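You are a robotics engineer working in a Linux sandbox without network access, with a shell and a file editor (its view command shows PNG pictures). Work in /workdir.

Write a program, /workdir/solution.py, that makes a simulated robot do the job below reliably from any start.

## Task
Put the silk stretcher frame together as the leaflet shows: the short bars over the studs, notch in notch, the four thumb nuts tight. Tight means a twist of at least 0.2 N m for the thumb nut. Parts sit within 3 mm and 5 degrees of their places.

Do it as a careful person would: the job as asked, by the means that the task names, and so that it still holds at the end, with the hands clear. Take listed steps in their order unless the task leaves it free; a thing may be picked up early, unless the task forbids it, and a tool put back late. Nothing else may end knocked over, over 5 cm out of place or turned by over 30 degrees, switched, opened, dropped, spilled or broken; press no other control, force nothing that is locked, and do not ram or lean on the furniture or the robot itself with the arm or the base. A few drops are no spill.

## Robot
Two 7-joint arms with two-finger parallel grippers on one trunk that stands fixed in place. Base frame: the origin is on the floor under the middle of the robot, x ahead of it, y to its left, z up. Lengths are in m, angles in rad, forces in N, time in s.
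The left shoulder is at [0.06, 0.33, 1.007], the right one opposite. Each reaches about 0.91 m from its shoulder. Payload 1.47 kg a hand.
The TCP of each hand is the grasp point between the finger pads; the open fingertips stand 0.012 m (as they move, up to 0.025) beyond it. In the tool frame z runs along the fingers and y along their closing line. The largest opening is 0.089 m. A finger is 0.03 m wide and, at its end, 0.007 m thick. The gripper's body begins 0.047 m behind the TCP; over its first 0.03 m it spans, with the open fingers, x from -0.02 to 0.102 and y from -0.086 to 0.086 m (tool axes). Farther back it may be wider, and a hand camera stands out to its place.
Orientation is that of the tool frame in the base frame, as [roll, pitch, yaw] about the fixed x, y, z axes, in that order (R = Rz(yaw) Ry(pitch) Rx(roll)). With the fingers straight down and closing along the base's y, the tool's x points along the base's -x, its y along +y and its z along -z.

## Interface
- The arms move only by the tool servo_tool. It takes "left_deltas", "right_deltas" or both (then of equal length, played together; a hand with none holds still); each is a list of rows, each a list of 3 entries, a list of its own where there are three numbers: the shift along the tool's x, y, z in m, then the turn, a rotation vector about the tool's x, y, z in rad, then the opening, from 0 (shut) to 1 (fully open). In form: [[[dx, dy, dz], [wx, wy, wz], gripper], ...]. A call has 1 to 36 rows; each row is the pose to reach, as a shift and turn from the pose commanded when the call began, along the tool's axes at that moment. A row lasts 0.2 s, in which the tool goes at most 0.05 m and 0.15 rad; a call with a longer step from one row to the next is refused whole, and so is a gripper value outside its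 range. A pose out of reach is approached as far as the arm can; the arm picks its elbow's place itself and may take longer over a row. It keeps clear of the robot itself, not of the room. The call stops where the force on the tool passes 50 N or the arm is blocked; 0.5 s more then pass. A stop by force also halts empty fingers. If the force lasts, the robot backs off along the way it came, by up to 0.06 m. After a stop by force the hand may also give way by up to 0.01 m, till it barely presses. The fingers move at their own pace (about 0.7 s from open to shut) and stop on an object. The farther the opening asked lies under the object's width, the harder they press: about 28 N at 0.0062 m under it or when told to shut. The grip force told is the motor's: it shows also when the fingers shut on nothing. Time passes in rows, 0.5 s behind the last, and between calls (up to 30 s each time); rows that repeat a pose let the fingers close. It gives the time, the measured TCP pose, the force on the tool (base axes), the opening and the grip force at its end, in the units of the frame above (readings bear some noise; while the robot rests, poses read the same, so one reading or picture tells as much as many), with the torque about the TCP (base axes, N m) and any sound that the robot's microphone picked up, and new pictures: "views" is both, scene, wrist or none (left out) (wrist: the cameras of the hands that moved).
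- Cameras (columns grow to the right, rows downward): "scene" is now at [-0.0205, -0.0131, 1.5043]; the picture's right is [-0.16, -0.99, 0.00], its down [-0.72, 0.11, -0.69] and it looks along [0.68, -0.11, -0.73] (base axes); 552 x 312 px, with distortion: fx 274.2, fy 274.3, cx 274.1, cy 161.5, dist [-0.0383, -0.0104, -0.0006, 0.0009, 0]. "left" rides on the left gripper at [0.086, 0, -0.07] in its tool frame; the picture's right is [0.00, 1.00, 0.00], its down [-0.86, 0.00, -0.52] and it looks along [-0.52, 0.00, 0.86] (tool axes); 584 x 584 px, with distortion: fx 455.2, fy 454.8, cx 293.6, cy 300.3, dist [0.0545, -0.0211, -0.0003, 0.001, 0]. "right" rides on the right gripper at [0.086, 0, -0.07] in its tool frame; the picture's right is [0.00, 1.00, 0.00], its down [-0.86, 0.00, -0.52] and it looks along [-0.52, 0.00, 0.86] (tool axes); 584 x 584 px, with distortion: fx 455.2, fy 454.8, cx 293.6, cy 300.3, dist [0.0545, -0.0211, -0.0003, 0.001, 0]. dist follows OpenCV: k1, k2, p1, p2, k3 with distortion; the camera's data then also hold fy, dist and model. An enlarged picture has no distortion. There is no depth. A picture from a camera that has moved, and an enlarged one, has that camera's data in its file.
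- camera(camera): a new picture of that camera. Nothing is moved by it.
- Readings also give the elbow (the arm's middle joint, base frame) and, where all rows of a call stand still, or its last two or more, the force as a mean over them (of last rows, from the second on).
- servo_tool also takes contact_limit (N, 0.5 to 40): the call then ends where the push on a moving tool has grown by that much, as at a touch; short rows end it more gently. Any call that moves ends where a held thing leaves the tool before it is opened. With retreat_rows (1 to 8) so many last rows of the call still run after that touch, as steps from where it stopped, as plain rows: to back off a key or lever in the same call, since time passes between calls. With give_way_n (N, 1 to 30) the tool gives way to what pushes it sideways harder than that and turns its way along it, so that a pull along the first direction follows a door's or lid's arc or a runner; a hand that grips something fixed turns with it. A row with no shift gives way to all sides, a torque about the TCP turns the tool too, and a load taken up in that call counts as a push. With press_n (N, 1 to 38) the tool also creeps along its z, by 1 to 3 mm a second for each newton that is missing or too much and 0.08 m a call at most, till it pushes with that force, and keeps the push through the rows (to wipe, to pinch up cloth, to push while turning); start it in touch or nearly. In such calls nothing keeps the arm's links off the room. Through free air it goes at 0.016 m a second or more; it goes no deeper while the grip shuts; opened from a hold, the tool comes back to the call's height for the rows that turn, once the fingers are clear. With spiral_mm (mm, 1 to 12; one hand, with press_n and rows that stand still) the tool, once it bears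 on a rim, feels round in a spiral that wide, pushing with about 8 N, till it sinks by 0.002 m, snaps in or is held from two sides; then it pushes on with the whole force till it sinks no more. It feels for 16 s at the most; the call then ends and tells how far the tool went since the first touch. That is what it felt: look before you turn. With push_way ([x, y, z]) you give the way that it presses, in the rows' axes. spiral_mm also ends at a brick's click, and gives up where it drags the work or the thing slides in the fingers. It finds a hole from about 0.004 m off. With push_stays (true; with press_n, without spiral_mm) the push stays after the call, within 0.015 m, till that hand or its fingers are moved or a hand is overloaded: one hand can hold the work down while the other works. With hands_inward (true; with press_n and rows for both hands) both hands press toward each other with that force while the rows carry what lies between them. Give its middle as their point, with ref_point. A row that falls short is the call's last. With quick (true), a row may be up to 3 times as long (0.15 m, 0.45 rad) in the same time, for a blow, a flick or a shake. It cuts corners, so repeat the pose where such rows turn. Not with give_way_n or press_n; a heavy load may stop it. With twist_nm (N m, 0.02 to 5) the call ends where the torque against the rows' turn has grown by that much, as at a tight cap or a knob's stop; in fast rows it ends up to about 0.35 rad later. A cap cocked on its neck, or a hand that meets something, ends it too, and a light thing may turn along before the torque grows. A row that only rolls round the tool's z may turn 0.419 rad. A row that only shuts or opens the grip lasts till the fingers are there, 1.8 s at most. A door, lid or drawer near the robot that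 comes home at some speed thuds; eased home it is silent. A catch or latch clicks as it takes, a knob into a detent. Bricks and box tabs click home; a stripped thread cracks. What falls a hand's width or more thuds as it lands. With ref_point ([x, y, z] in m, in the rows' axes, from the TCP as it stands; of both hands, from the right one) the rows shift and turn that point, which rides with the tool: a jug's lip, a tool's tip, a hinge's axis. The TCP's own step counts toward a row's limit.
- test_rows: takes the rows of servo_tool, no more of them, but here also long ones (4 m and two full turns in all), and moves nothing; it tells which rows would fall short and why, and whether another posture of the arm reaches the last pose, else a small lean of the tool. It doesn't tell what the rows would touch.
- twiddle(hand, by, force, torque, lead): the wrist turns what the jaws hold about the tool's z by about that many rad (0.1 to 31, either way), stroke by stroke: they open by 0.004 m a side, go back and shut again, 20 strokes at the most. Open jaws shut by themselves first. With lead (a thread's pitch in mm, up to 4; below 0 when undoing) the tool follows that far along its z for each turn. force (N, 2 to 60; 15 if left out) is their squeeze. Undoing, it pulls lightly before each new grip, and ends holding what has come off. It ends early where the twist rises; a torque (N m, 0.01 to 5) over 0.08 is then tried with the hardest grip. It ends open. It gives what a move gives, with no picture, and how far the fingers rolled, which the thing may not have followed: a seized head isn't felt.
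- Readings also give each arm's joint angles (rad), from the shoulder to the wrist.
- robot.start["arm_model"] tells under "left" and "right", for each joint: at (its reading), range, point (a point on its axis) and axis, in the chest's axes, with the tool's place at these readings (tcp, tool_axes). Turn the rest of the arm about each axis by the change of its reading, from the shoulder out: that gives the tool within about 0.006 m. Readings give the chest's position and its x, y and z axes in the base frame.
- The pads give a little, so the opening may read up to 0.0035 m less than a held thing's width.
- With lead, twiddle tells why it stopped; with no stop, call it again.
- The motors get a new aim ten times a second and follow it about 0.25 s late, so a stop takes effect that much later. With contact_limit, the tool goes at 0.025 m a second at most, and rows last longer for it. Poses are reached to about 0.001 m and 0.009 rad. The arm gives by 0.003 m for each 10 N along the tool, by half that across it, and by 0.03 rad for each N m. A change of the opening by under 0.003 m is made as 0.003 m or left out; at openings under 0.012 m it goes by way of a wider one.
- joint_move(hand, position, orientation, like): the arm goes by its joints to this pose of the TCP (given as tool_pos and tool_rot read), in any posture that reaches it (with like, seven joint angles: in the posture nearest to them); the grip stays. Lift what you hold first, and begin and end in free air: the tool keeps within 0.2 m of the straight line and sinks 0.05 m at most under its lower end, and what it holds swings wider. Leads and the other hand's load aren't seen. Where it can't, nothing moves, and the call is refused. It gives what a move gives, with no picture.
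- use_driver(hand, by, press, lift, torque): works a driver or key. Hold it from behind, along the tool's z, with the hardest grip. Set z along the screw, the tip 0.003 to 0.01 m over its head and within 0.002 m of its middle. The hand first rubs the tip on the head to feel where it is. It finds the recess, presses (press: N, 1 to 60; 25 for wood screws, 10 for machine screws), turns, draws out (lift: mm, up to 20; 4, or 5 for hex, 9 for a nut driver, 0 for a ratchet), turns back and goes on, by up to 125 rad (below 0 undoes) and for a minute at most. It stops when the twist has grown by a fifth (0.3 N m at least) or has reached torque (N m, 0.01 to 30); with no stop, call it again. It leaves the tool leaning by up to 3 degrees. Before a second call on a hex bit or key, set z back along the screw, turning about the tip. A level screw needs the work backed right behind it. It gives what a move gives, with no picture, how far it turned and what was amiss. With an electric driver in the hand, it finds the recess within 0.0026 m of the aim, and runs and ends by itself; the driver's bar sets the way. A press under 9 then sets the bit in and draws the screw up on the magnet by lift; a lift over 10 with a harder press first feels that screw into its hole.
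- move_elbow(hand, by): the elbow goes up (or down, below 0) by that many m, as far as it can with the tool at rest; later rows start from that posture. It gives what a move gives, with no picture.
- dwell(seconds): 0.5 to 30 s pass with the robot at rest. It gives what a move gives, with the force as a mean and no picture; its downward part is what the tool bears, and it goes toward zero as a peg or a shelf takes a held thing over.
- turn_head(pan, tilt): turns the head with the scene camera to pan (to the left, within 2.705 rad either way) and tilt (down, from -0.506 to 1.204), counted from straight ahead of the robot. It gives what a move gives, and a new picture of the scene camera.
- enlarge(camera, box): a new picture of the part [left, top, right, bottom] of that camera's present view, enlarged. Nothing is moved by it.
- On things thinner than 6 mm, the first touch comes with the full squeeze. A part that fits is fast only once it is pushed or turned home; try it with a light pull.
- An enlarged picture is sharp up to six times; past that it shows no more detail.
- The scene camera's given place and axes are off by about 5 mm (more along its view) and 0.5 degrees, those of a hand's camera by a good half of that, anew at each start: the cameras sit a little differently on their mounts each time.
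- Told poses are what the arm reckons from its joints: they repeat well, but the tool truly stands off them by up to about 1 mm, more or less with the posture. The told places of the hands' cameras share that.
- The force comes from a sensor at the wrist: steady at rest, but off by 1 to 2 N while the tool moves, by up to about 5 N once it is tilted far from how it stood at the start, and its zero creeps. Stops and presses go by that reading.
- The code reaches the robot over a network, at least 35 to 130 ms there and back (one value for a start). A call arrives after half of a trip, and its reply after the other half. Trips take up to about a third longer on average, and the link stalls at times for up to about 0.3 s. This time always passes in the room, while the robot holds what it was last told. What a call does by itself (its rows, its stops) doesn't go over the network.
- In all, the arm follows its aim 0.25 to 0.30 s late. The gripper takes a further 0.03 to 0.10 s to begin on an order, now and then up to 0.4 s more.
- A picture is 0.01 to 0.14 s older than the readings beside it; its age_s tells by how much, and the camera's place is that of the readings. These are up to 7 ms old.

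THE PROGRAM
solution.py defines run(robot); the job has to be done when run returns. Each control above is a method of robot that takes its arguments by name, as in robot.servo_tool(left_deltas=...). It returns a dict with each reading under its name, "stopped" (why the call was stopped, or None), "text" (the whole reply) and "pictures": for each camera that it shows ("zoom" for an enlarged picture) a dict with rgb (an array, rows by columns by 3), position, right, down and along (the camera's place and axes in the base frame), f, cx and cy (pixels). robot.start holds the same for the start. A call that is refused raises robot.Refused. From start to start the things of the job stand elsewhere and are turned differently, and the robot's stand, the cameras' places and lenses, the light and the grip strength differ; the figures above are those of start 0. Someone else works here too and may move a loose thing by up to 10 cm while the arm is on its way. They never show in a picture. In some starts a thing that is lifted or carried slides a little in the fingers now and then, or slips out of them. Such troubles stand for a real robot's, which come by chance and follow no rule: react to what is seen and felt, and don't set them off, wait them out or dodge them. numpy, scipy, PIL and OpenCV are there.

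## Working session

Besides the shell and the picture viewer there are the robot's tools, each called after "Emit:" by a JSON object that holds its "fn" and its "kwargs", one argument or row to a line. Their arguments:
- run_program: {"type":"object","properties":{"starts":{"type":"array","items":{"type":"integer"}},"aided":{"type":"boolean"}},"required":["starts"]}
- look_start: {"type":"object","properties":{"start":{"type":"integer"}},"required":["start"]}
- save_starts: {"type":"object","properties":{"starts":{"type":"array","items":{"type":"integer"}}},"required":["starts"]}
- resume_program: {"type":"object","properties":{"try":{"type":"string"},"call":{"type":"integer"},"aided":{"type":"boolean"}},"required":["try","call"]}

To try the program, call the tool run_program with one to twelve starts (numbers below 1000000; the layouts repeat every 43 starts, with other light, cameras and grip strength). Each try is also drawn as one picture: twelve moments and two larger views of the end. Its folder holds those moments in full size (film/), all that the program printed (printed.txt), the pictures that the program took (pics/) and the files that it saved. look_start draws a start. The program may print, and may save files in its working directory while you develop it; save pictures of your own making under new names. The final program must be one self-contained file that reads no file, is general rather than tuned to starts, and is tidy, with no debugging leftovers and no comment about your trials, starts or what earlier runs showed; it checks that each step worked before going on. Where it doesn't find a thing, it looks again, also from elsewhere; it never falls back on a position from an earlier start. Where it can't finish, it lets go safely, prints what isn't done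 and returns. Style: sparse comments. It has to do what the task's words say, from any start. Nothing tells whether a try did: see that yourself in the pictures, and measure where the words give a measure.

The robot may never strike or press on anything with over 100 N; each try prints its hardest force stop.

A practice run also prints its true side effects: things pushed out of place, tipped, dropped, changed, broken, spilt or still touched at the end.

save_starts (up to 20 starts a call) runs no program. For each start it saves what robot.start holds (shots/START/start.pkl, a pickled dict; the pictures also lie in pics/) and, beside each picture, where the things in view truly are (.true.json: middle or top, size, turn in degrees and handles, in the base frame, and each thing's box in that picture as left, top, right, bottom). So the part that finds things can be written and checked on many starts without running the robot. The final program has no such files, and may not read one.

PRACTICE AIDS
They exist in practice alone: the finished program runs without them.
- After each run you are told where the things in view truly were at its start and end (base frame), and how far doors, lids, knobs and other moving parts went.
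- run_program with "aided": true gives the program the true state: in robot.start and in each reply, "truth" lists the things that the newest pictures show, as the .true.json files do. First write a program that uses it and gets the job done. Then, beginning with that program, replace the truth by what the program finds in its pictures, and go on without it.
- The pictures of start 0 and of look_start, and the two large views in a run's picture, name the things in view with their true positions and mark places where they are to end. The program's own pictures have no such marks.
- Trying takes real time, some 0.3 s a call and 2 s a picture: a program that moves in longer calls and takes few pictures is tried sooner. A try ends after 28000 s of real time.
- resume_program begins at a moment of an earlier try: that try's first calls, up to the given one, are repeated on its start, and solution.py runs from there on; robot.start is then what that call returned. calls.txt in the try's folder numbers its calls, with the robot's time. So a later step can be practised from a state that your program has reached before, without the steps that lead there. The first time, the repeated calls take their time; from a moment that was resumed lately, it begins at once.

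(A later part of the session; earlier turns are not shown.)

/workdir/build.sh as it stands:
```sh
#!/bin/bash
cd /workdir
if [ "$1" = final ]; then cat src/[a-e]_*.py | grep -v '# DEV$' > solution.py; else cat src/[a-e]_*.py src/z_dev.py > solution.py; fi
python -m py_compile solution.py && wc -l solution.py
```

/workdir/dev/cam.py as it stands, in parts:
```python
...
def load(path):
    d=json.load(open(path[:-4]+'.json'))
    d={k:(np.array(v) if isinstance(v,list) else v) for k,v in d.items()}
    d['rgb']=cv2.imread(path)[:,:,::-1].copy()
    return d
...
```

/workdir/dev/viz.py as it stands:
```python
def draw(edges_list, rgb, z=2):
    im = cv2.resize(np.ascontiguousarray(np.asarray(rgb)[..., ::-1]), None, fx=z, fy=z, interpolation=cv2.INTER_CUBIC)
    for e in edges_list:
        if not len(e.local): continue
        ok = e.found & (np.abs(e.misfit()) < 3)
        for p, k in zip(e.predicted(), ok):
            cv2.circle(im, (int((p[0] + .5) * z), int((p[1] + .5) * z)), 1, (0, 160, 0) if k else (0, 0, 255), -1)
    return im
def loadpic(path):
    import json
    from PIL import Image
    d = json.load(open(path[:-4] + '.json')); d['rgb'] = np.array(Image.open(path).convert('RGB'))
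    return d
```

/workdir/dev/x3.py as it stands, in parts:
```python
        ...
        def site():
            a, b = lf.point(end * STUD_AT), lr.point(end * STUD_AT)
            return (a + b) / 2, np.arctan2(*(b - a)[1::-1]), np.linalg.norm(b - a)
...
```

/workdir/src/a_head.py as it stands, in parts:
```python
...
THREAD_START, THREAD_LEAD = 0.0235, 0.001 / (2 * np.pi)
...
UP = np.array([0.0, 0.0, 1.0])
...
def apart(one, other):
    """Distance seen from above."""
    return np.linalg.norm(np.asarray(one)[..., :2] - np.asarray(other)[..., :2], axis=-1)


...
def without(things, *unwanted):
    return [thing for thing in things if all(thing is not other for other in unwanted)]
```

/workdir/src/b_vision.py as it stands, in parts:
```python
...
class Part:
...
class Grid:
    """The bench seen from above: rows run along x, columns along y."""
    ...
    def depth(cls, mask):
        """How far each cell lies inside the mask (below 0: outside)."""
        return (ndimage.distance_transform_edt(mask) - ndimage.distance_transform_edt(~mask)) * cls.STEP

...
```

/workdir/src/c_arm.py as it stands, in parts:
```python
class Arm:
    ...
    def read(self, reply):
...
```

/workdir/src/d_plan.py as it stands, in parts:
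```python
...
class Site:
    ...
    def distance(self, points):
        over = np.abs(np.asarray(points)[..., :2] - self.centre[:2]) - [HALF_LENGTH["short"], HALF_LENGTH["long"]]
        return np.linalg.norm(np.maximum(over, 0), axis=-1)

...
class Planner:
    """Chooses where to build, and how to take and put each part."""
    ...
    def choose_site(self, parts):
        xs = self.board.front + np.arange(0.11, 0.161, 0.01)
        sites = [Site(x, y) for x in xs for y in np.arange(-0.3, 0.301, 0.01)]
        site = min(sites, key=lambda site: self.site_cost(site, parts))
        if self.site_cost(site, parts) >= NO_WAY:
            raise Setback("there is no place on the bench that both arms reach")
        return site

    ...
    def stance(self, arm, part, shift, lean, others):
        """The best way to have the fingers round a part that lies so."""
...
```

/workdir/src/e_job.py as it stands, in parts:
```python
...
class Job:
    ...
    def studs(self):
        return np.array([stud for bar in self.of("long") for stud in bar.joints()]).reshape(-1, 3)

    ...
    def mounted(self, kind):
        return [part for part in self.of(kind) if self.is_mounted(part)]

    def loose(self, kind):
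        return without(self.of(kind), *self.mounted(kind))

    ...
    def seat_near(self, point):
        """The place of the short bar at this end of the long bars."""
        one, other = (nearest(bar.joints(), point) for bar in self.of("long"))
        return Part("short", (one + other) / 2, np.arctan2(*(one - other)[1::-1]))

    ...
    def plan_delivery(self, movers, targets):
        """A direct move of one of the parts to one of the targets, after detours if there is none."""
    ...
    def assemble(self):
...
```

```bash
cd /workdir && cat src/e_job.py src/z_dev.py
```

```text
def rolls(start, end, opening):
    """Rows that set the grip and then roll the hand about its own axis, following the thread."""
    angles = np.linspace(start, end, int(np.ceil(abs(end - start) / 0.4)) + 1)
    return [[[0.0, 0.0, angle * THREAD_LEAD], [0.0, 0.0, angle], opening / FULL_OPENING] for angle in angles.tolist()]


class Job:
    def __init__(self, robot):
        self.arms = [Arm(robot, "left"), Arm(robot, "right")]
        self.board = Board([View(picture, self.arms[0].mount) for picture in robot.start["pictures"].values()])
        self.planner = self.site = None
        self.parts, self.tight = [], []

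    # What is known

    def of(self, kind):
        return [part for part in self.parts if part.kind == kind]

    def studs(self):
        return np.array([stud for bar in self.of("long") for stud in bar.joints()]).reshape(-1, 3)

    def is_mounted(self, part):
        """Whether a short bar or a nut sits on the studs."""
        holes = part.joints() if part.kind == "short" else [part.pos]
        return part.kind != "long" and all((apart(self.studs(), hole) < 0.005).any() for hole in holes)

    def mounted(self, kind):
        return [part for part in self.of(kind) if self.is_mounted(part)]

    def loose(self, kind):
        return without(self.of(kind), *self.mounted(kind))

    def frame(self):
        return self.of("long") + self.mounted("short") + self.mounted("nut")

    def seat_near(self, point):
        """The place of the short bar at this end of the long bars."""
        one, other = (nearest(bar.joints(), point) for bar in self.of("long"))
        return Part("short", (one + other) / 2, np.arctan2(*(one - other)[1::-1]))

    def partner_of(self, bar):
        """The place of the other long bar."""
        places = np.array([bar.point(0.0, way * 2 * HOLE_AT) for way in (1, -1)])
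        return Part("long", nearest(places, self.site.centre), bar.yaw)

    def pair_error(self):
        """How far the long bars are from the spacing of the holes; a shift along them counts less."""
        one, other = self.of("long")
        gaps = [(nearest(other.joints(), stud) - stud) @ one.axes() for stud in self.partner_of(one).joints()]
        return np.abs(np.array(gaps) * [0.35, 1.0, 0.0]).max()

    def report(self):
        shorts, nuts = len(self.mounted("short")), sum(nut in self.tight for nut in self.mounted("nut"))
        return f"{2 - shorts} short bars are not seated and {4 - nuts} thumb nuts are not tight"

    # Moving about

    def route(self, arm, pos, yaw, lean=0.0):
        """Moves the hand over the parts, drawn back from the leaflet while it turns or goes far."""
        def drawn_back(point):
            return np.minimum(point, [self.board.front + 0.15, np.inf, np.inf])

        pos = np.asarray(pos, float)
        yaw = arm.unwound(pos, yaw)
        arm.rise_to(TRAVEL)
        poses = [(pos, yaw, lean)]
        if abs(yaw - arm.yaw) > 0.3 or apart(pos, arm.pos) > 0.06:
            poses = [(drawn_back(arm.pos), arm.yaw, arm.lean), (drawn_back(pos), yaw, lean)] + poses
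        arm.go(*poses, step=0.03 if arm.load else 0.045)

    def park(self, arm):
        pos = np.array([0.3, arm.side * 0.52, 0.2])
        if apart(arm.pos, pos) > 0.02:
            self.route(arm, pos, arm.yaw_for(pos, np.clip(arm.wrist_angle(arm.pos, arm.yaw), -1.5, 1.5)))

    def travel(self, arm, pos, yaw, lean=0.0):
        """Like route, with the other hand out of the way unless it holds the frame."""
        for other in without(self.arms, arm):
            if other.opening:
                self.park(other)
        self.route(arm, pos, yaw, lean)

    # Looking

    def tour(self, stations):
        """Pictures of the bench from (ahead of its edge, outward, height, wrist) stations of both hands."""
        views = []
        for arm in sorted(self.arms, key=lambda arm: arm.side * arm.pos[1]):
            arm.opening = FULL_OPENING
            for ahead, outward, height, wrist in stations:
                pos = np.array([self.board.front + ahead, arm.side * outward, height])
                if arm.spare_reach(pos) > 0.005:
                    self.travel(arm, pos, arm.yaw_for(pos, arm.side * wrist))
                    views.append(arm.look())
        return views

    def survey(self):
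        """Finds all parts, from more places if need be, and calibrates the cameras on them."""
        views = self.tour([(0.07, 0.3, 0.25, -2.6), (0.07, 0.11, 0.25, -2.6)])
        if not self.planner:
            self.board = Board(views)
        found = identify(views, self.board, self.parts)
        if len(found) < sum(COUNT.values()):
            views += self.tour([(0.13, 0.02, 0.2, -2.3), (0.15, 0.22, 0.2, -2.6), (0.12, 0.44, 0.22, 2.6)])
            found = identify(views, self.board, self.parts)
        note("survey", len(views), *[f"{part.kind[0]}{np.round(part.state[:4] * 1e3).astype(int)}" for part in found])  # DEV
        self.parts = found
        if len(found) < sum(COUNT.values()):
            raise Setback("not all parts are to be seen")
        if not self.planner:
            for arm in sorted(self.arms, key=lambda arm: arm.side * arm.pos[1]):
                self.calibrate(arm)
            self.board = Board(views)
            self.planner = Planner(self.arms, self.board)

    def calibrate(self, arm):
        """Finds how the camera sits on the hand by turning it over the parts."""
        marks = np.vstack([part.pos if part.kind == "nut" else part.joints() for part in self.parts])
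        spots = [np.array([self.board.front + 0.13, y, 0.12]) for y in np.arange(-0.4, 0.41, 0.02)]
        spot = max((spot for spot in spots if arm.spare_reach(spot) > 0.03 and arm.side * spot[1] > -0.15),
                   key=lambda spot: np.exp(-(apart(marks, spot) / 0.14) ** 2).sum())
        way = np.copysign(1.0, arm.wrist_angle(arm.pos, arm.yaw))
        views = []
        for wrist, lean in ((2.2, 0.0), (0.8, 0.0), (0.0, 0.5), (-0.8, 0.0), (-2.2, 0.0)):
            self.travel(arm, spot, arm.yaw_for(spot, way * wrist), lean)
            views.append(arm.look())
        before = arm.mount.copy()
        matches = [edges for edges in calibrate(self.parts, views) if (edges.support() or 0) > 0.75]
        note("calibrated", arm.name, arm.mount * 1e3, len(matches))  # DEV
        if sum(any(edges.view is view for edges in matches) for view in views) < 4:
            arm.mount[:] = before
            raise Setback(f"the {arm.name} camera could not be calibrated")

    def expect(self, part, view, reach=0.007, free=()):
        """The part as the view shows it, where it should be."""
        edges = locate(part, view, reach, without(self.parts, part), free)
        note("expect", part.kind, (edges.part.state - part.state) * 1e3, shares(edges))  # DEV
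        if not borne_out(edges):
            raise Setback(f"a {NAME[part.kind]} is not where it should be")
        return edges.part

    def measure_joint(self, bar, point, view):
        """Measures a bar of the frame at its joint near `point`, and takes the rest of the frame along."""
        joint = nearest(self.expect(bar, view).joints(), point)
        shift = joint - nearest(bar.joints(), point)
        for part in self.frame():
            part.state[:3] += shift
        return joint

    def measure_load(self, arm, view):
        part = arm.load
        edges = locate(part, view, 0.004, (), (Z, PITCH))  # DEV
        note("load free", (edges.part.state - part.state) * 1e3, shares(edges), f"w {arm.width * 1e3:.1f}")  # DEV
        part.state[:] = self.expect(part, view, 0.004).state
        arm.hold(part)

    def inspect(self, arm, bars):
        """Measures these bars from above the site."""
        arm.opening = FULL_OPENING
        self.travel(arm, *self.site.viewpoint)
        view = arm.look()
        for bar in bars:
            bar.state[:] = self.expect(bar, view).state
        return view

    # Taking and putting

    def close_on(self, arm, part, stance, shift=0.0, lean=0.0):
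        yaw = stance.yaw
        arm.opening = LOOK_OPENING
        self.travel(arm, [*grip_point(part, yaw, shift, lean)[:2], TRAVEL], yaw, lean)
        part.state[:] = self.expect(part, arm.look()).state
        if part.kind != "nut":
            yaw += wrap(part.yaw - yaw, np.pi)
        pos = grip_point(part, yaw, shift, lean)
        yaw = arm.unwound(pos, yaw)
        arm.opening = 2 * (HALF_WIDTH + np.clip(stance.space - 0.003, 0.0025, 0.007))
        arm.go((pos + 0.03 * UP, yaw, lean), step=0.012)
        if arm.lower((pos, yaw, lean), step=0.004) > 0.003:
            raise Setback(f"the fingers met something beside a {NAME[part.kind]}")
        arm.set_opening(0.0)
        note("closed", arm.name, part.kind, f"w {arm.width * 1e3:.1f}", arm.reply[arm.name + "_grip_force"], (arm.pos - pos) * 1e3, arm.reply[arm.name + "_elbow"])  # DEV
        if not 0.022 < arm.width < 0.031:
            raise Setback(f"the fingers did not close on the {NAME[part.kind]}")

    def take(self, plan):
        note("take", plan.arm.name, plan.part.kind, plan.part.pos * 1e3, "->", plan.target.pos * 1e3, f"cost {plan.cost:.1f} shift {plan.shift} lean {plan.lean} space {plan.pick.space:.3f}")  # DEV
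        self.close_on(plan.arm, plan.part, plan.pick, plan.shift, plan.lean)
        plan.arm.hold(plan.part)
        self.measure_load(plan.arm, plan.arm.look())

    def carry(self, arm, target, yaw, aside=0.0):
        """Brings the held part over the target, or so far aside, and gives the picture from there."""
        pos, yaw, lean = arm.pose_for(target, yaw)
        self.travel(arm, [*(pos + aside * heading(yaw))[:2], TRAVEL], yaw, lean)
        view = arm.look()
        self.measure_load(arm, view)
        return view

    def put_down(self, arm, target):
        arm.go(arm.pose_for(target, arm.yaw, 0.032), step=0.012)
        gap = arm.lower(arm.pose_for(target, arm.yaw), 0.002, step=0.003)
        note("put", f"{gap * 1e3:.1f}")  # DEV
        if gap > 0.005:
            raise Setback(f"something is in the way of the {NAME[target.kind]}")

    def let_go(self, arm, gap=0.005):
        part = arm.load
        arm.release(gap)
        if part:
            part.state[[Z, PITCH]] = 0.0
        arm.rise_to(TRAVEL)

    def set_aside(self, part, goals, depth=0):
        """Moves a part to a free spot; a neighbour that leaves no room for the fingers goes first."""
        site = self.site if self.loose("short") else None
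        plan = self.planner.detour(part, goals, self.parts, site)
        if not np.isfinite(plan.cost):
            raise Setback(f"a {NAME[part.kind]} is out of reach")
        if plan.cost >= NO_WAY:
            movable = without(self.parts, part, *(self.frame() if self.mounted("short") else ()))
            neighbour = min(movable, key=lambda other: other.distance(part.rim()).min(), default=None)
            if depth > 1 or not neighbour:
                raise Setback(f"a {NAME[part.kind]} is hemmed in")
            return self.set_aside(neighbour, self.site.targets(neighbour.kind), depth + 1)
        self.take(plan)
        self.carry(plan.arm, plan.target, plan.place.yaw)
        self.put_down(plan.arm, plan.target)
        self.let_go(plan.arm)

    def plan_delivery(self, movers, targets):
        """A direct move of one of the parts to one of the targets, after detours if there is none."""
        for _ in range(4):
            plan = self.planner.delivery(movers, targets, self.parts)
            if plan:
                return plan
            self.set_aside(min(movers, key=lambda part: self.planner.ease(part, self.parts)), [target.pos for target in targets])
        raise Setback(f"a {NAME[movers[0].kind]} cannot be brought to its place")

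    def feel_onto_studs(self, arm, target, above, force):
        """Lowers the held part, trying places round the aim till it sinks over the studs."""
        for offset in (np.zeros(3), *ring(0.0013, 6), *ring(0.0026, 7)):
            pos, yaw, lean = arm.pose_for(target, arm.yaw)
            arm.rise_to(pos[2] + above)
            arm.go((pos + offset + above * UP, yaw, lean), step=0.01)
            gap = arm.lower((pos + offset, yaw, lean), 0.004, force)
            note("feel", target.kind, offset[:2] * 1e3, (arm.load.pos - target.pos) * 1e3, arm.reply[arm.name + "_force"])  # DEV
            if gap < 0.002:
                return gap
        raise Setback(f"the {NAME[target.kind]} does not go over its stud")

    # The leaflet's steps

    def clear_site(self):
        for _ in range(10):
            blockers = [part for part in self.loose("short") + self.loose("nut") if self.site.blocked_by(part)]
            if not blockers:
                return
            part = min(blockers, key=lambda part: self.planner.ease(part, self.parts))
            self.set_aside(part, self.site.targets(part.kind))
        raise Setback("the place for the frame does not get clear")

    def lay_long_bars(self):
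        """Lays the long bars side by side, as far apart as the holes of the short bars."""
        for attempt in range(9):
            bars = self.of("long")
            laid = [bar for bar in bars if any(lane.distance(bar.joints()).max() < -0.004 and apart(lane.pos, bar.pos) < 0.012
                                               for lane in self.site.lanes)]
            if laid:
                options = [self.planner.delivery(without(bars, bar), [self.partner_of(bar)], self.parts) for bar in laid]
                plan = min(filter(None, options), key=lambda plan: plan.cost, default=None)
                plan = plan or self.plan_delivery(without(bars, laid[0]), [self.partner_of(laid[0])])
                self.inspect(plan.arm, laid)
                note("pair", f"{self.pair_error() * 1e3:.2f}")  # DEV
                if len(laid) == 2 and self.pair_error() < 0.0006 + 0.00015 * attempt:
                    return
                plan = plan._replace(target=self.partner_of(without(bars, plan.part)[0]))
            else:
                plan = self.plan_delivery(bars, self.site.lanes)
            arm = plan.arm
            self.take(plan)
            if plan.part not in laid:
                self.carry(arm, plan.target, plan.place.yaw)
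                self.put_down(arm, plan.target)
            self.slide_to(arm, plan.target)
            self.let_go(arm)
        raise Setback("the long bars do not come to lie parallel")

    def slide_to(self, arm, target):
        """Slides the held bar on the bench till the arm's readings put its studs at the target's."""
        for _ in range(5):
            pos, yaw, _ = arm.pose_for(target, arm.yaw)
            arm.go((np.array([*pos[:2], arm.pos[2]]), yaw, arm.lean), step=0.004)
            error = max(apart(arm.load.joints(), stud).min() for stud in target.joints())
            note("slide", f"{error * 1e3:.2f}")  # DEV
            if error < 0.0006:
                return

    def seat_short_bar(self):
        seats = [self.seat_near(end.pos) for end in self.site.ends]
        seats = [seat for seat in seats if all(apart(seat.pos, bar.pos) > 0.05 for bar in self.mounted("short"))]
        plan = self.plan_delivery(self.loose("short"), seats)
        arm, bar = plan.arm, plan.part
        self.take(plan)
        view = self.carry(arm, plan.target, plan.place.yaw)
        near, far = sorted(self.of("long"), key=lambda long: long.distance(view.camera()[0]))
        self.measure_joint(near, plan.target.pos, view)
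        self.feel_onto_studs(arm, self.seat_near(plan.target.pos), 0.024, 8.0)
        self.let_go(arm)
        seen = self.expect(bar, arm.look(), 0.003, (Z, PITCH))
        if seen.joints()[:, 2].max() > 0.005 or not self.is_mounted(seen):
            raise Setback("a short bar does not sit in its notches")

    def start_nut(self):
        free = [stud for stud in self.studs() if all(apart(stud, nut.pos) > 0.01 for nut in self.mounted("nut"))]
        plan = self.plan_delivery(self.loose("nut"), [Part("nut", stud + THREAD_START * UP) for stud in free])
        arm, nut, stud = plan.arm, plan.part, plan.target.pos
        self.take(plan)
        view = self.carry(arm, plan.target, arm.yaw_for(stud, 1.5), 0.04)
        stud = self.measure_joint(min(self.of("long"), key=lambda bar: bar.distance(stud)), stud, view)
        target = Part("nut", stud + THREAD_START * UP)
        arm.go(arm.pose_for(target, arm.yaw, 0.02), step=0.02)
        if self.feel_onto_studs(arm, target, 0.009, 3.0) < -0.003:
            raise Setback("a thumb nut missed its stud")
        arm.load = None
        arm.servo(rolls(0.0, 3.0, 0.0))
        arm.release()
        arm.rise_to(TRAVEL + 0.01)
        nut.state[:] = self.expect(nut, arm.look(), 0.004).state
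        nut.state[PITCH] = 0.0

    def hold_frame(self, arm):
        bar = max(self.mounted("short"), key=lambda bar: arm.side * bar.pos[1])
        self.close_on(arm, bar, self.planner.stance(arm, bar, 0.0, 0.0, without(self.parts, bar)))

    def tighten(self, arm, nut):
        """Screws a nut down stroke by stroke, and pulls it tight."""
        arm.opening = LOOK_OPENING
        above = np.array([*nut.pos[:2], TRAVEL + 0.01])
        self.travel(arm, above, arm.yaw_for(above, -1.5))
        views = [arm.look()]
        arm.go((above, arm.yaw_for(above, 1.5), 0.0))
        views.append(arm.look())
        fits = [locate(nut, view, 0.007) for view in views]
        if not all(map(borne_out, fits)):
            raise Setback("a thumb nut is not on its stud")
        for edges in fits:
            edges.part = nut
        adjust(fits, [([(nut.state, index)], 0.01) for index in (X, Y, Z)], 8)
        note("nut at", nut.pos * 1e3, [shares(edges) for edges in fits])  # DEV
        pos = np.array([*nut.pos[:2], HEIGHT["short"] + 0.005 + TIP_LENGTH])
        start = pos, arm.yaw_for(pos, 1.5), 0.0
        arm.opening = STROKE_OPENING
        if arm.lower(start, step=0.004) > 0.003:
            raise Setback("the fingers met something beside a thumb nut")
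        for _ in range(12):
            resisted = arm.servo(2 * (rolls(0.0, 3.0, 0.0) + rolls(3.0, 0.0, STROKE_OPENING)), twist_nm=0.1)
            note("strokes", (arm.pos - pos) * 1e3, f"wrist {arm.wrist_angle(arm.pos, arm.yaw):.2f}", arm.torque, arm.reply[arm.name + "_force"], arm.reply["stopped"])  # DEV
            if resisted and self.pull_tight(arm, start):
                break
        else:
            raise Setback("a thumb nut does not get tight")
        arm.rise_to(TRAVEL + 0.01)
        nut.state[Z] = HEIGHT["short"]
        seen = self.expect(nut, arm.look(), 0.005)
        if apart(seen.pos, nut.pos) > 0.0018:
            raise Setback("a thumb nut has stuck above the bar")
        self.tight.append(nut)

    def pull_tight(self, arm, start):
        """Turns on in small steps, reading the twist at rest; ends open at `start`. Gives whether it is tight."""
        arm.set_opening(STROKE_OPENING)
        arm.go(start)
        slack = arm.torque[2]
        arm.set_opening(0.0)
        twists = []
        while len(twists) < 36 and not (twists and max(twists) > TWIST_WANTED):
            arm.servo([arm.row(spin=[0.0, 0.0, 0.03])])
            twists.append(arm.torque[2] - slack)
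        note("twists", np.array(twists), f"w {arm.width * 1e3:.1f}")  # DEV
        arm.set_opening(STROKE_OPENING)
        arm.go(start)
        return max(twists) > TWIST_NEEDED

    def tighten_nuts(self):
        """Each hand tightens the nuts on its side while the other keeps the frame from turning."""
        for arm, helper in itertools.permutations(self.arms):
            nuts = sorted(self.of("nut"), key=lambda nut: -arm.side * nut.pos[1])[:2]
            nuts = without(nuts, *self.tight)
            if nuts:
                self.hold_frame(helper)
                for nut in nuts:
                    self.tighten(arm, nut)
                self.let_go(helper)

    def assemble(self):
        self.survey()
        if not self.site:
            self.site = self.planner.choose_site(self.parts)
            note("site", self.site.centre * 1e3, f"front {self.board.front:.3f} cost {self.planner.site_cost(self.site, self.parts):.1f}")  # DEV
        while self.loose("short"):
            self.clear_site()
            self.lay_long_bars()
            self.seat_short_bar()
        while self.loose("nut"):
            self.start_nut()
        self.tighten_nuts()

    def free_hands(self):
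        """Sets down whatever is held and lifts the hands clear of the parts."""
        for arm in self.arms:
            if arm.load and arm.load.pos[2] > 0.005:
                for spot in itertools.islice(self.planner.spots(arm.load, self.parts, self.site), 0, 600, 20):
                    stance = self.planner.stance(arm, spot, 0.0, 0.0, without(self.parts, arm.load))
                    if arm.load and stance.cost < 5:
                        try:
                            self.travel(arm, *arm.pose_for(spot, stance.yaw, 0.05))
                            self.put_down(arm, spot)
                            break
                        except Setback as setback:
                            print(f"Setback: {setback}.")
            self.let_go(arm)


def run(robot):
    job = Job(robot)
    dev_start(job, robot)  # DEV
    for _ in range(12):
        try:
            job.assemble()
            print("The frame is together and its four thumb nuts are tight.")
            break
        except (Setback, robot.Refused) as setback:
            print(f"Setback: {setback}.")
            dev_setback(job, setback)  # DEV
            job.free_hands()
    else:
        print(f"Not done: {job.report()}.")
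    for arm in sorted(job.arms, key=lambda arm: -arm.side * arm.pos[1]):
        job.park(arm)


import pickle, time as _time
np.set_printoptions(precision=2, suppress=True, linewidth=250)
_DEV = {"job": None, "n": 0, "setbacks": 0, "t0": _time.time()}
MAX_SETBACKS = 4


def note(*words):
    job = _DEV["job"]
    t = max(arm.reply["time_s"] for arm in job.arms) if job else 0
    with open("notes.txt", "a") as f:
        print(f"{t:6.1f} c{_DEV.get('calls', 0)}", *words, file=f)


def shares(edges):
    return "/".join("-" if s is None else f"{s:.2f}" for s in map(edges.support, range(2 if edges.part.kind == "nut" else 6)))


def keep(picture, arm):
    _DEV["n"] += 1
    name = f"v{_DEV['n']:03d}"
    job = _DEV["job"]
    cv2.imwrite(name + ".png", np.asarray(picture["rgb"])[..., ::-1])
    pickle.dump(dict({k: v for k, v in picture.items() if k != "rgb"}, mount=arm.mount.copy(), arm=arm.name, pos=arm.pos, yaw=arm.yaw,
                     parts=[(p.kind, p.state.copy()) for p in job.parts]), open(name + ".pkl", "wb"))
    return name


class _Counting:
    def __init__(self, robot):
        self._robot = robot

    def __getattr__(self, name):
        thing = getattr(self._robot, name)
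        if name in ("start", "Refused"):
            return thing

        def call(**kw):
            _DEV["calls"] = _DEV.get("calls", 0) + 1
            reply = thing(**kw)
            for line in reply.get("text", "").splitlines():
                if "sound" in line or "heard" in line or "thud" in line or "crack" in line:
                    note("SOUND", line)
            if reply.get("stopped") and "by as much as was asked" not in reply["stopped"] and "torque grew" not in reply["stopped"]:
                note("STOPPED", reply["stopped"])
            return reply
        return call


def dev_start(job, robot):
    _DEV["job"] = job
    for arm in job.arms:
        arm.robot = _Counting(robot)


def dev_setback(job, setback):
    note("SETBACK", setback)
    _DEV["setbacks"] += 1
    if _DEV["setbacks"] > MAX_SETBACKS:
        raise SystemExit("too many setbacks")
```

```bash
cd /workdir && ./build.sh && head -c 1500 dev/ov.txt && ls shots/5 shots/5/pics && cat shots/5/pics/*scene.true.json | head -c 2500; cat dev/t4.py
```

```text
1322 solution.py
0 chest [0.0001, 0.0, 1.007] L [0.3859, 0.0664, 1.1859] R [0.3072, -0.2433, 1.2322] head [-0.159, 0.812]
     long frame bar [0.54, -0.13, 0.914] [0.3, 0.028, 0.028] -85.0 0
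     long frame bar [0.602, -0.151, 0.914] [0.3, 0.028, 0.028] 89.0 0
     short frame bar [0.45, 0.046, 0.909] [0.2, 0.028, 0.018] 99.0 0
     short frame bar [0.573, -0.389, 0.909] [0.2, 0.028, 0.018] -11.0 0
     thumb nut [0.414, -0.169, 0.907] [0.027, 0.027, 0.015] 41.0 0
     thumb nut [0.458, -0.314, 0.907] [0.027, 0.027, 0.015] -18.0 0
     thumb nut [0.474, -0.163, 0.907] [0.027, 0.027, 0.015] -163.0 0
     thumb nut [0.577, -0.462, 0.907] [0.027, 0.027, 0.015] -180.0 0
1 chest [0.0001, 0.0, 1.007] L [0.3599, 0.154, 1.2296] R [0.3574, -0.1606, 1.2151] head [-0.049, 0.754]
     long frame bar [0.613, -0.085, 0.914] [0.3, 0.028, 0.028] -87.0 0
     long frame bar [0.686, -0.105, 0.914] [0.3, 0.028, 0.028] -95.0 0
     short frame bar [0.617, 0.207, 0.909] [0.2, 0.028, 0.018] 108.0 0
     short frame bar [0.644, -0.324, 0.909] [0.2, 0.028, 0.018] 2.0 0
     thumb nut [0.5, 0.174, 0.907] [0.027, 0.027, 0.015] -137.0 0
     thumb nut [0.517, 0.035, 0.907] [0.027, 0.027, 0.015] 10.0 0
     thumb nut [0.539, -0.043, 0.907] [0.027, 0.027, 0.015] -19.0 0
     thumb nut [0.542, -0.384, 0.907] [0.027, 0.027, 0.015] 165.0 0
2 chest [-0.0001, 0.0, 1.0072] L [0.3244, 0.2194, 1.1616] R [0.3798, -0.0951, 1.2164] head [-0.052, 0.888]
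     frame leaflet [0.699, -0.2, 1.02] [0.36, 0.171, 0.228] -90.0 0
     long frshots/5:
pics
start.pkl

shots/5/pics:
000_left.json
000_left.png
000_left.true.json
000_right.json
000_right.png
000_right.true.json
000_scene.json
000_scene.png
000_scene.true.json
{"time_s": 0.0, "things": [{"name": "long frame bar", "centre": [0.535, -0.172, 0.914], "size": [0.3, 0.028, 0.028], "yaw": -81.0, "tilt": 0, "foot_top_z": [0.9, 0.928], "box": [169, 79, 257, 135]}, {"name": "long frame bar", "centre": [0.427, -0.199, 0.914], "size": [0.3, 0.028, 0.028], "yaw": 91.0, "tilt": 0, "foot_top_z": [0.9, 0.928], "box": [188, 100, 286, 153]}, {"name": "short frame bar", "centre": [0.517, 0.016, 0.909], "size": [0.2, 0.028, 0.018], "yaw": 5.0, "tilt": 0, "foot_top_z": [0.9, 0.918], "box": [140, 109, 177, 162]}, {"name": "short frame bar", "centre": [0.475, -0.406, 0.909], "size": [0.2, 0.028, 0.018], "yaw": -9.0, "tilt": 0, "foot_top_z": [0.9, 0.918], "box": [275, 67, 310, 114]}, {"name": "thumb nut", "centre": [0.579, 0.111, 0.907], "size": [0.027, 0.027, 0.015], "yaw": 99.0, "tilt": 0, "foot_top_z": [0.9, 0.915], "box": [113, 127, 125, 138]}, {"name": "thumb nut", "centre": [0.542, -0.475, 0.907], "size": [0.027, 0.027, 0.015], "yaw": -107.0, "tilt": 0, "foot_top_z": [0.9, 0.915], "box": [294, 66, 302, 74]}, {"name": "thumb nut", "centre": [0.478, 0.105, 0.907], "size": [0.027, 0.027, 0.015], "yaw": 112.0, "tilt": 0, "foot_top_z": [0.9, 0.915], "box": [124, 152, 136, 162]}, {"name": "thumb nut", "centre": [0.45, -0.475, 0.907], "size": [0.027, 0.027, 0.015], "yaw": -8.0, "tilt": 0, "foot_top_z": [0.9, 0.915], "box": [309, 82, 318, 90]}]}import sys,pickle,time,json
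exec(open('src/a_head.py').read()+open('src/b_vision.py').read()+open('dev/viz.py').read())
np.set_printoptions(precision=1,suppress=True,linewidth=200)
out=[]
for s in range(43):
    st=pickle.load(open(f'shots/{s}/start.pkl','rb'))
    vs=[View(p,np.r_[np.zeros(6),0.9]) for p in st['pictures'].values()]
    out.append(round(float(Board(vs).front),3))
print(out)
ims=[]
for s in (0,2,10,20,28,31,33,34):
    log=pickle.load(open(f'runs/008_start{s}/log.pkl','rb'))
    mounts={h:np.r_[np.zeros(6),0.9] for h in('left','right')}
    views=[View(l[2],mounts[l[1]]) for l in log[:4]]
    t0=time.time()
    board=Board(views)
    fits=find_parts(views,board)
    keep=[]
    for e in fits:
        if all(np.linalg.norm(e.part.pos-k.part.pos)>0.02 or k.part.kind!=e.part.kind for k in keep): keep.append(e)
    print(s,f'{time.time()-t0:.1f}s front {board.front:.3f}',' '.join(f'{e.part.kind[0]}{credibility(e):.2f}' for e in keep[:12]))
    parts=[e.part for e in keep[:8]]
    cv=[View(log[i][2],mounts['right']) for i in (4,5,6,7,8)]
    ms=calibrate(parts,cv)
    print('   ',mounts['right']*1e3,len(ms),' '.join(f'{m.part.kind[0]}{m.support() or 0:.2f}' for m in ms),f'{time.time()-t0:.1f}s')
    board=Board(views)
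    im=np.clip(Grid.mosaic(views,0)[...,LIGHT],0,255).astype(np.uint8); im=np.dstack([im]*3)
    im[np.abs(board.inside)<0.003]=(0,200,0); im[np.abs(board.free)<0.003]=(0,0,255)
    ims.append(im[::-1,::-1])
cv2.imwrite('dev/m.png',np.vstack([np.hstack(ims[i:i+2]) for i in range(0,8,2)]))
```

```bash
cd /workdir && cat > dev/t5.py <<'EOF'
import sys,pickle,time,json,re,glob
exec(''.join(open(f).read() for f in sorted(glob.glob('src/[a-e]_*.py'))))
np.set_printoptions(precision=2,suppress=True,linewidth=200)
def note(*a): pass
KIND={'long frame bar':'long','short frame bar':'short','thumb nut':'nut'}
def layout(s):
    things={}
    for f in glob.glob(f'shots/{s}/pics/*.true.json'):
        for t in json.load(open(f))['things']: things[(t['name'],tuple(t['centre']))]=t
    return list(things.values())
class R: pass
class Mock(Job):
    def survey(self): pass
    def take(self,plan):
        self.log.append(f"{plan.arm.name[0].upper()}{plan.part.kind[0]}{'*' if plan.lean else ''}{plan.cost:.0f}")
        self.plan=plan
        plan.part.state[:]=plan.target.state
    def carry(self,*a): pass
    def put_down(self,*a): pass
    def slide_to(self,*a): pass
    def let_go(self,*a): pass
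    def inspect(self,*a): pass
    def set_aside(self,*a,**k):
        self.log.append('~'); Job.set_aside(self,*a,**k)
    def seat_short_bar(self):
        seats = [self.seat_near(end.pos) for end in self.site.ends]
        seats = [seat for seat in seats if all(apart(seat.pos, bar.pos) > 0.05 for bar in self.mounted("short"))]
        self.take(self.plan_delivery(self.loose("short"), seats))
    def start_nut(self):
        free = [stud for stud in self.studs() if all(apart(stud, nut.pos) > 0.01 for nut in self.mounted("nut"))]
        self.take(self.plan_delivery(self.loose("nut"), [Part("nut", stud + THREAD_START * UP) for stud in free]))
    def tighten_nuts(self):
        for arm in self.arms:
            bar = max(self.mounted("short"), key=lambda bar: arm.side * bar.pos[1])
            self.log.append(f'H{self.planner.stance(arm, bar, 0.0, 0.0, without(self.parts, bar)).cost:.1f}')
def fake_board(job,things):
    b=job.board
    xe=min((0.285,0.31,0.335,0.36,0.385,0.41,0.435),key=lambda x:abs(x-b.front))
    leaf=[t for t in things if 'leaflet' in t['name']]
    P=Grid.points
    b.front=xe
    return b
for s in map(int,sys.argv[1:]) if sys.argv[1:] else range(43):
    r=R(); r.start=pickle.load(open(f'shots/{s}/start.pkl','rb'))
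    job=Mock(r); job.log=[]
    things=layout(s)
    job.parts=[Part(KIND[t['name']],[*t['centre'][:2],0],np.radians(t['yaw'])) for t in things if t['name'] in KIND]
    if len(job.parts)!=8: print(s,'parts',len(job.parts)); continue
    # idealised board
    b=job.board; xe=b.front; P=Grid.points
    mask=(P[...,0]>xe)&(P[...,0]<xe+0.33)&(P[...,1]>-0.6)&(P[...,1]<0.55)
    behind=(P[...,0]>xe+0.31)&(P[...,1]>-0.5)
    for p in job.parts:
        mask|=p.distance(P)<0.02; behind&=p.distance(P)>0.02
    b.inside,b.free=Grid.depth(mask),-Grid.depth(behind)
    job.planner=Planner(job.arms,b)
    t0=time.time()
    try:
        job.site=job.planner.choose_site(job.parts); t1=time.time()
        job.assemble(); res=''
    except Setback as e: res='FAIL '+str(e); t1=t0
    print(s,f'xe {xe:.3f}',job.site and job.site.centre[:2],f'{t1-t0:.1f}s {time.time()-t1:.1f}s',' '.join(job.log),res,flush=True)
EOF
timeout 550 python dev/t5.py
```

```text
0 xe 0.376 [0.51 0.03] 0.3s 0.4s ~ Ls1 Rl0 Rl0 Rs0 Ls0 Rn0 Rn0 Ln0 Rn0 H0.0 H0.0 
1 xe 0.424 [ 0.55 -0.07] 0.2s 0.7s ~ Rn0 ~ Ln1 Rl0 Rl3 Rs0 Ls0 Rn0 Ln0 Ln0 Ln1 H0.0 H0.0 
2 xe 0.284 [ 0.41 -0.12] 0.3s 0.6s ~ Rn1 ~ Rs1 Rl0 Rl1 Rs0 Ls0 Rn0 Ln0 Ln0 Rn9 H0.0 H0.0 
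3 xe 0.422 [0.53 0.  ] 0.2s 0.8s ~ Rn1 ~ Ls1 Rl0 Rl0 Ls0 Rs0 Rn0 Rn0 Rn0 ~ Rn*2 Ln1 H0.0 H0.0 
4 xe 0.286 [ 0.42 -0.14] 0.3s 0.2s Rl0 Rl0 Rs0 Ls2 Rn0 Rn0 Ln0 Ln1 H0.0 H0.0 
5 xe 0.332 [ 0.46 -0.18] 0.3s 0.2s Rl0 Rl0 Rs0 Ls0 Rn0 Rn0 Ln0 Ln0 H0.0 H0.0 
6 xe 0.288 [0.42 0.17] 0.3s 0.4s ~ Ls1 Rl0 Ll2 Ls0 Rs0 Rn0 Ln0 Ln0 Rn0 H0.0 H0.0 
7 xe 0.380 [0.49 0.03] 0.3s 0.2s Ll0 Rs0 Ls0 Ln0 Rn0 Rn0 Ln0 H0.0 H0.0 
8 xe 0.334 [ 0.46 -0.2 ] 0.3s 0.4s ~ Rn1 Rl0 Rl0 Rs0 Ls0 Rn0 Rn0 Ln0 Rn0 H0.0 H0.0 
9 xe 0.288 [0.42 0.15] 0.3s 0.4s ~ Ls1 Rl0 Rl0 Rs0 Ls0 Rn0 Rn0 Ln0 Ln0 H0.0 H0.0 
10 xe 0.288 [ 0.42 -0.12] 0.3s 0.5s ~ Rn0 Rl0 Rl0 Rs0 Ls0 Rn0 Ln0 Ln0 Rn13 H0.0 H0.0 
11 xe 0.380 [ 0.5  -0.17] 0.3s 0.6s ~ Rn0 ~ Rs1 Rl0 Rl0 Rs0 Ls0 Rn0 Rn0 Ln0 Ln0 H0.0 H0.0 
12 xe 0.286 [0.42 0.23] 0.3s 0.5s ~ Ls0 Ll0 Rl0 Rs0 Ls0 Rn0 Rn0 Ln0 Ln0 H0.0 H0.0 
13 parts 7
14 xe 0.332 [ 0.46 -0.13] 0.3s 0.4s ~ Rs1 Rl0 Rl0 Rs0 Ls0 Rn0 Rn0 Ln0 Ln0 H0.0 H0.0 
15 xe 0.422 [ 0.55 -0.04] 0.2s 0.3s ~ Rs1 Rl0 Rl2 Rs0 Ls0 Rn0 Ln1 Rn0 Ln3 H0.0 H0.0 
16 xe 0.338 [0.47 0.  ] 0.3s 0.6s ~ Ln0 ~ Ls2 Rl0 Rl2 Rs0 Ls0 Rn0 Ln1 Ln0 Rn0 H0.0 H0.0 
17 parts 7
18 xe 0.420 [ 0.55 -0.02] 0.2s 0.4s ~ Ls1 Rl0 Rl0 Rs0 Ls0 Rn0 Ln0 Ln0 Rn0 H0.0 H0.0 
19 xe 0.424 [ 0.55 -0.07] 0.2s 0.6s ~ Rn0 ~ Rn1 Rl0 Rl6 Rs0 Ls0 Rn0 Ln0 Ln0 Rn1 H0.0 H0.0 
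20 xe 0.280 [ 0.41 -0.05] 0.3s 0.7s ~ Rn0 ~ Rn1 Rl0 Rl0 Rs0 Ls0 Rn0 Rn0 Ln0 Ln0 H0.0 H0.0 
21 xe 0.378 [ 0.51 -0.05] 0.3s 0.4s ~ Rs1 Rl0 Rl0 Rs0 Ls0 Rn0 Rn0 Ln0 Ln3 H0.0 H0.0 
22 xe 0.326 [0.46 0.16] 0.3s 0.5s ~ Ln0 Rl0 Rl2 Rs0 Ls1 Rn0 Rn0 Ln0 Ln0 H0.0 H0.0 
23 xe 0.334 [ 0.46 -0.12] 0.3s 0.4s ~ Rn1 Rl0 Rl1 Rs0 Ls0 Rn0 Ln1 Ln1 Rn10 H0.0 H0.0 
24 parts 7
25 xe 0.334 [0.45 0.18] 0.3s 0.4s ~ Ls1 Rl0 Ll0 Ls0 Rs0 Ln1 Rn0 Ln0 Rn0 H0.0 H0.0 
26 xe 0.332 [ 0.46 -0.08] 0.3s 0.5s ~ Rs1 Ll0 Rl3 Rs0 Ls2 Rn0 Rn0 Ln0 Ln0 H0.0 H0.0 
27 xe 0.424 [ 0.55 -0.08] 0.2s 0.3s ~ Ls0 Rl0 Rl9 Rs0 Ls0 Rn0 Rn1 Ln0 Ln1 H0.0 H0.0 
28 xe 0.426 [0.56 0.03] 0.2s 0.5s ~ Rn0 ~ Ls1 Rl0 Rl6 Ls0 Rs0 Rn0 Rn0 Rn0 Ln0 H0.0 H0.0 
29 xe 0.330 [ 0.46 -0.02] 0.4s 0.4s ~ Rs1 Rl0 Rl0 Ls0 Rs0 Rn0 Ln0 Ln1 Rn1 H0.0 H0.0 
30 xe 0.292 [ 0.42 -0.23] 0.3s 0.4s ~ Rs1 Rl0 Ll0 Rs0 Ls0 Rn0 Rn0 Ln0 Rn2 H0.0 H0.0 
31 xe 0.384 [ 0.51 -0.05] 0.3s 0.4s ~ Rs1 Rl0 Rl1 Rs0 Rs0 Rn0 Ln0 Ln0 Rn2 H0.0 H0.0 
32 xe 0.284 [0.41 0.  ] 0.4s 0.6s ~ Rn0 ~ Ls0 Rl0 Rl0 Rs0 Ls0 Rn0 Rn0 Ln0 Rn0 H0.0 H0.0 
33 xe 0.420 [0.54 0.06] 0.2s 0.6s ~ Rn0 ~ Ls1 Rl0 Rl1 Ls0 Rs0 Rn0 Ln0 Rn0 Rn2 H0.0 H0.0 
34 xe 0.380 [ 0.49 -0.12] 0.3s 0.3s Rl0 Rl0 Rs0 Rs1 Ln0 Rn1 Ln0 ~ Rn*14 Rn0 H0.0 H0.0 
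35 xe 0.330 [ 0.46 -0.21] 0.3s 0.7s ~ Rn0 ~ Rn1 Rl0 Rl4 Rs0 Rs0 Rn0 Rn0 Ln0 Ln0 H0.0 H0.0 
36 xe 0.420 [0.53 0.11] 0.2s 0.4s ~ Ls1 Rl0 Ll1 Ls0 Rs0 Ln0 Ln0 Rn0 Ln3 H0.0 H0.0 
37 xe 0.336 [ 0.47 -0.17] 0.3s 0.2s Rl0 Rl0 Rs0 Ls0 Rn0 Rn0 Ln0 Ln0 H0.0 H0.0 
38 xe 0.426 [ 0.56 -0.05] 0.2s 0.7s ~ Ln0 ~ Rn1 Rl0 Rl0 Rs0 Ls0 Rn0 Ln0 Ln0 Ln0 H0.0 H0.0 
39 xe 0.382 [ 0.51 -0.1 ] 0.3s 0.4s ~ Ln0 Rl0 Rl0 Rs0 Ls9 Rn0 Rn0 Ln0 Ln0 H0.0 H0.0 
40 xe 0.426 [ 0.55 -0.12] 0.2s 0.3s ~ Rs0 Rl0 Rl1 Rs0 Ls0 Rn0 Rn0 Ln0 Ln2 H0.0 H0.0 
41 xe 0.288 [0.42 0.15] 0.3s 0.7s ~ Ln0 ~ Ls1 Rl0 Rl4 Ls0 Rs0 Rn0 Rn0 Ln0 Ln0 H0.0 H0.0 
42 xe 0.426 [ 0.56 -0.06] 0.2s 0.8s ~ Rn0 ~ Ls1 ~ Rs1 Rl0 Rl0 Rs0 Ls0 Rn0 Rn0 Ln0 Rn0 H0.0 H0.0 
```

Emit:
{"fn": "run_program", "kwargs": {
  "starts": [5]
}}

```text
start 5: the program crashed; ended at 481 s after 268 calls; force stops 0; side effects: frame nut is still touched; picture: runs/015_start5/film.png
truly, at the start (base frame, m): long frame bar middle [0.535, -0.172, 0.914], turned -81.0 degrees; long frame bar middle [0.427, -0.199, 0.914], turned 91.0 degrees; short frame bar middle [0.517, 0.016, 0.909], turned 5.0 degrees; short frame bar middle [0.475, -0.406, 0.909], turned -9.0 degrees; thumb nut middle [0.579, 0.111, 0.907], turned 99.0 degrees; thumb nut middle [0.542, -0.475, 0.907], turned -107.0 degrees; thumb nut middle [0.478, 0.105, 0.907], turned 112.0 degrees; thumb nut middle [0.45, -0.475, 0.907], turned -8.0 degrees
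truly, at the end (base frame, m): long frame bar middle [0.539, -0.18, 0.914], turned -90.0 degrees; long frame bar middle [0.408, -0.179, 0.914], turned 89.0 degrees; short frame bar middle [0.474, -0.064, 0.909], turned -1.0 degrees; short frame bar middle [0.473, -0.294, 0.909], turned -1.0 degrees; thumb nut middle [0.41, -0.064, 0.931], turned 114.0 degrees; thumb nut middle [0.538, -0.295, 0.931], turned -174.0 degrees; thumb nut middle [0.491, -0.083, 0.955], turned -176.0 degrees; thumb nut middle [0.407, -0.294, 0.931], turned -57.0 degrees; frame leaflet middle [0.749, -0.25, 1.02], turned -90.0 degrees
Setback: the left arm was held up on its way.
Setback: the left arm was held up on its way.
Setback: the left arm was held up on its way.
Setback: the left arm was held up on its way.
Setback: the left arm was held up on its way.
too many setbacks
```

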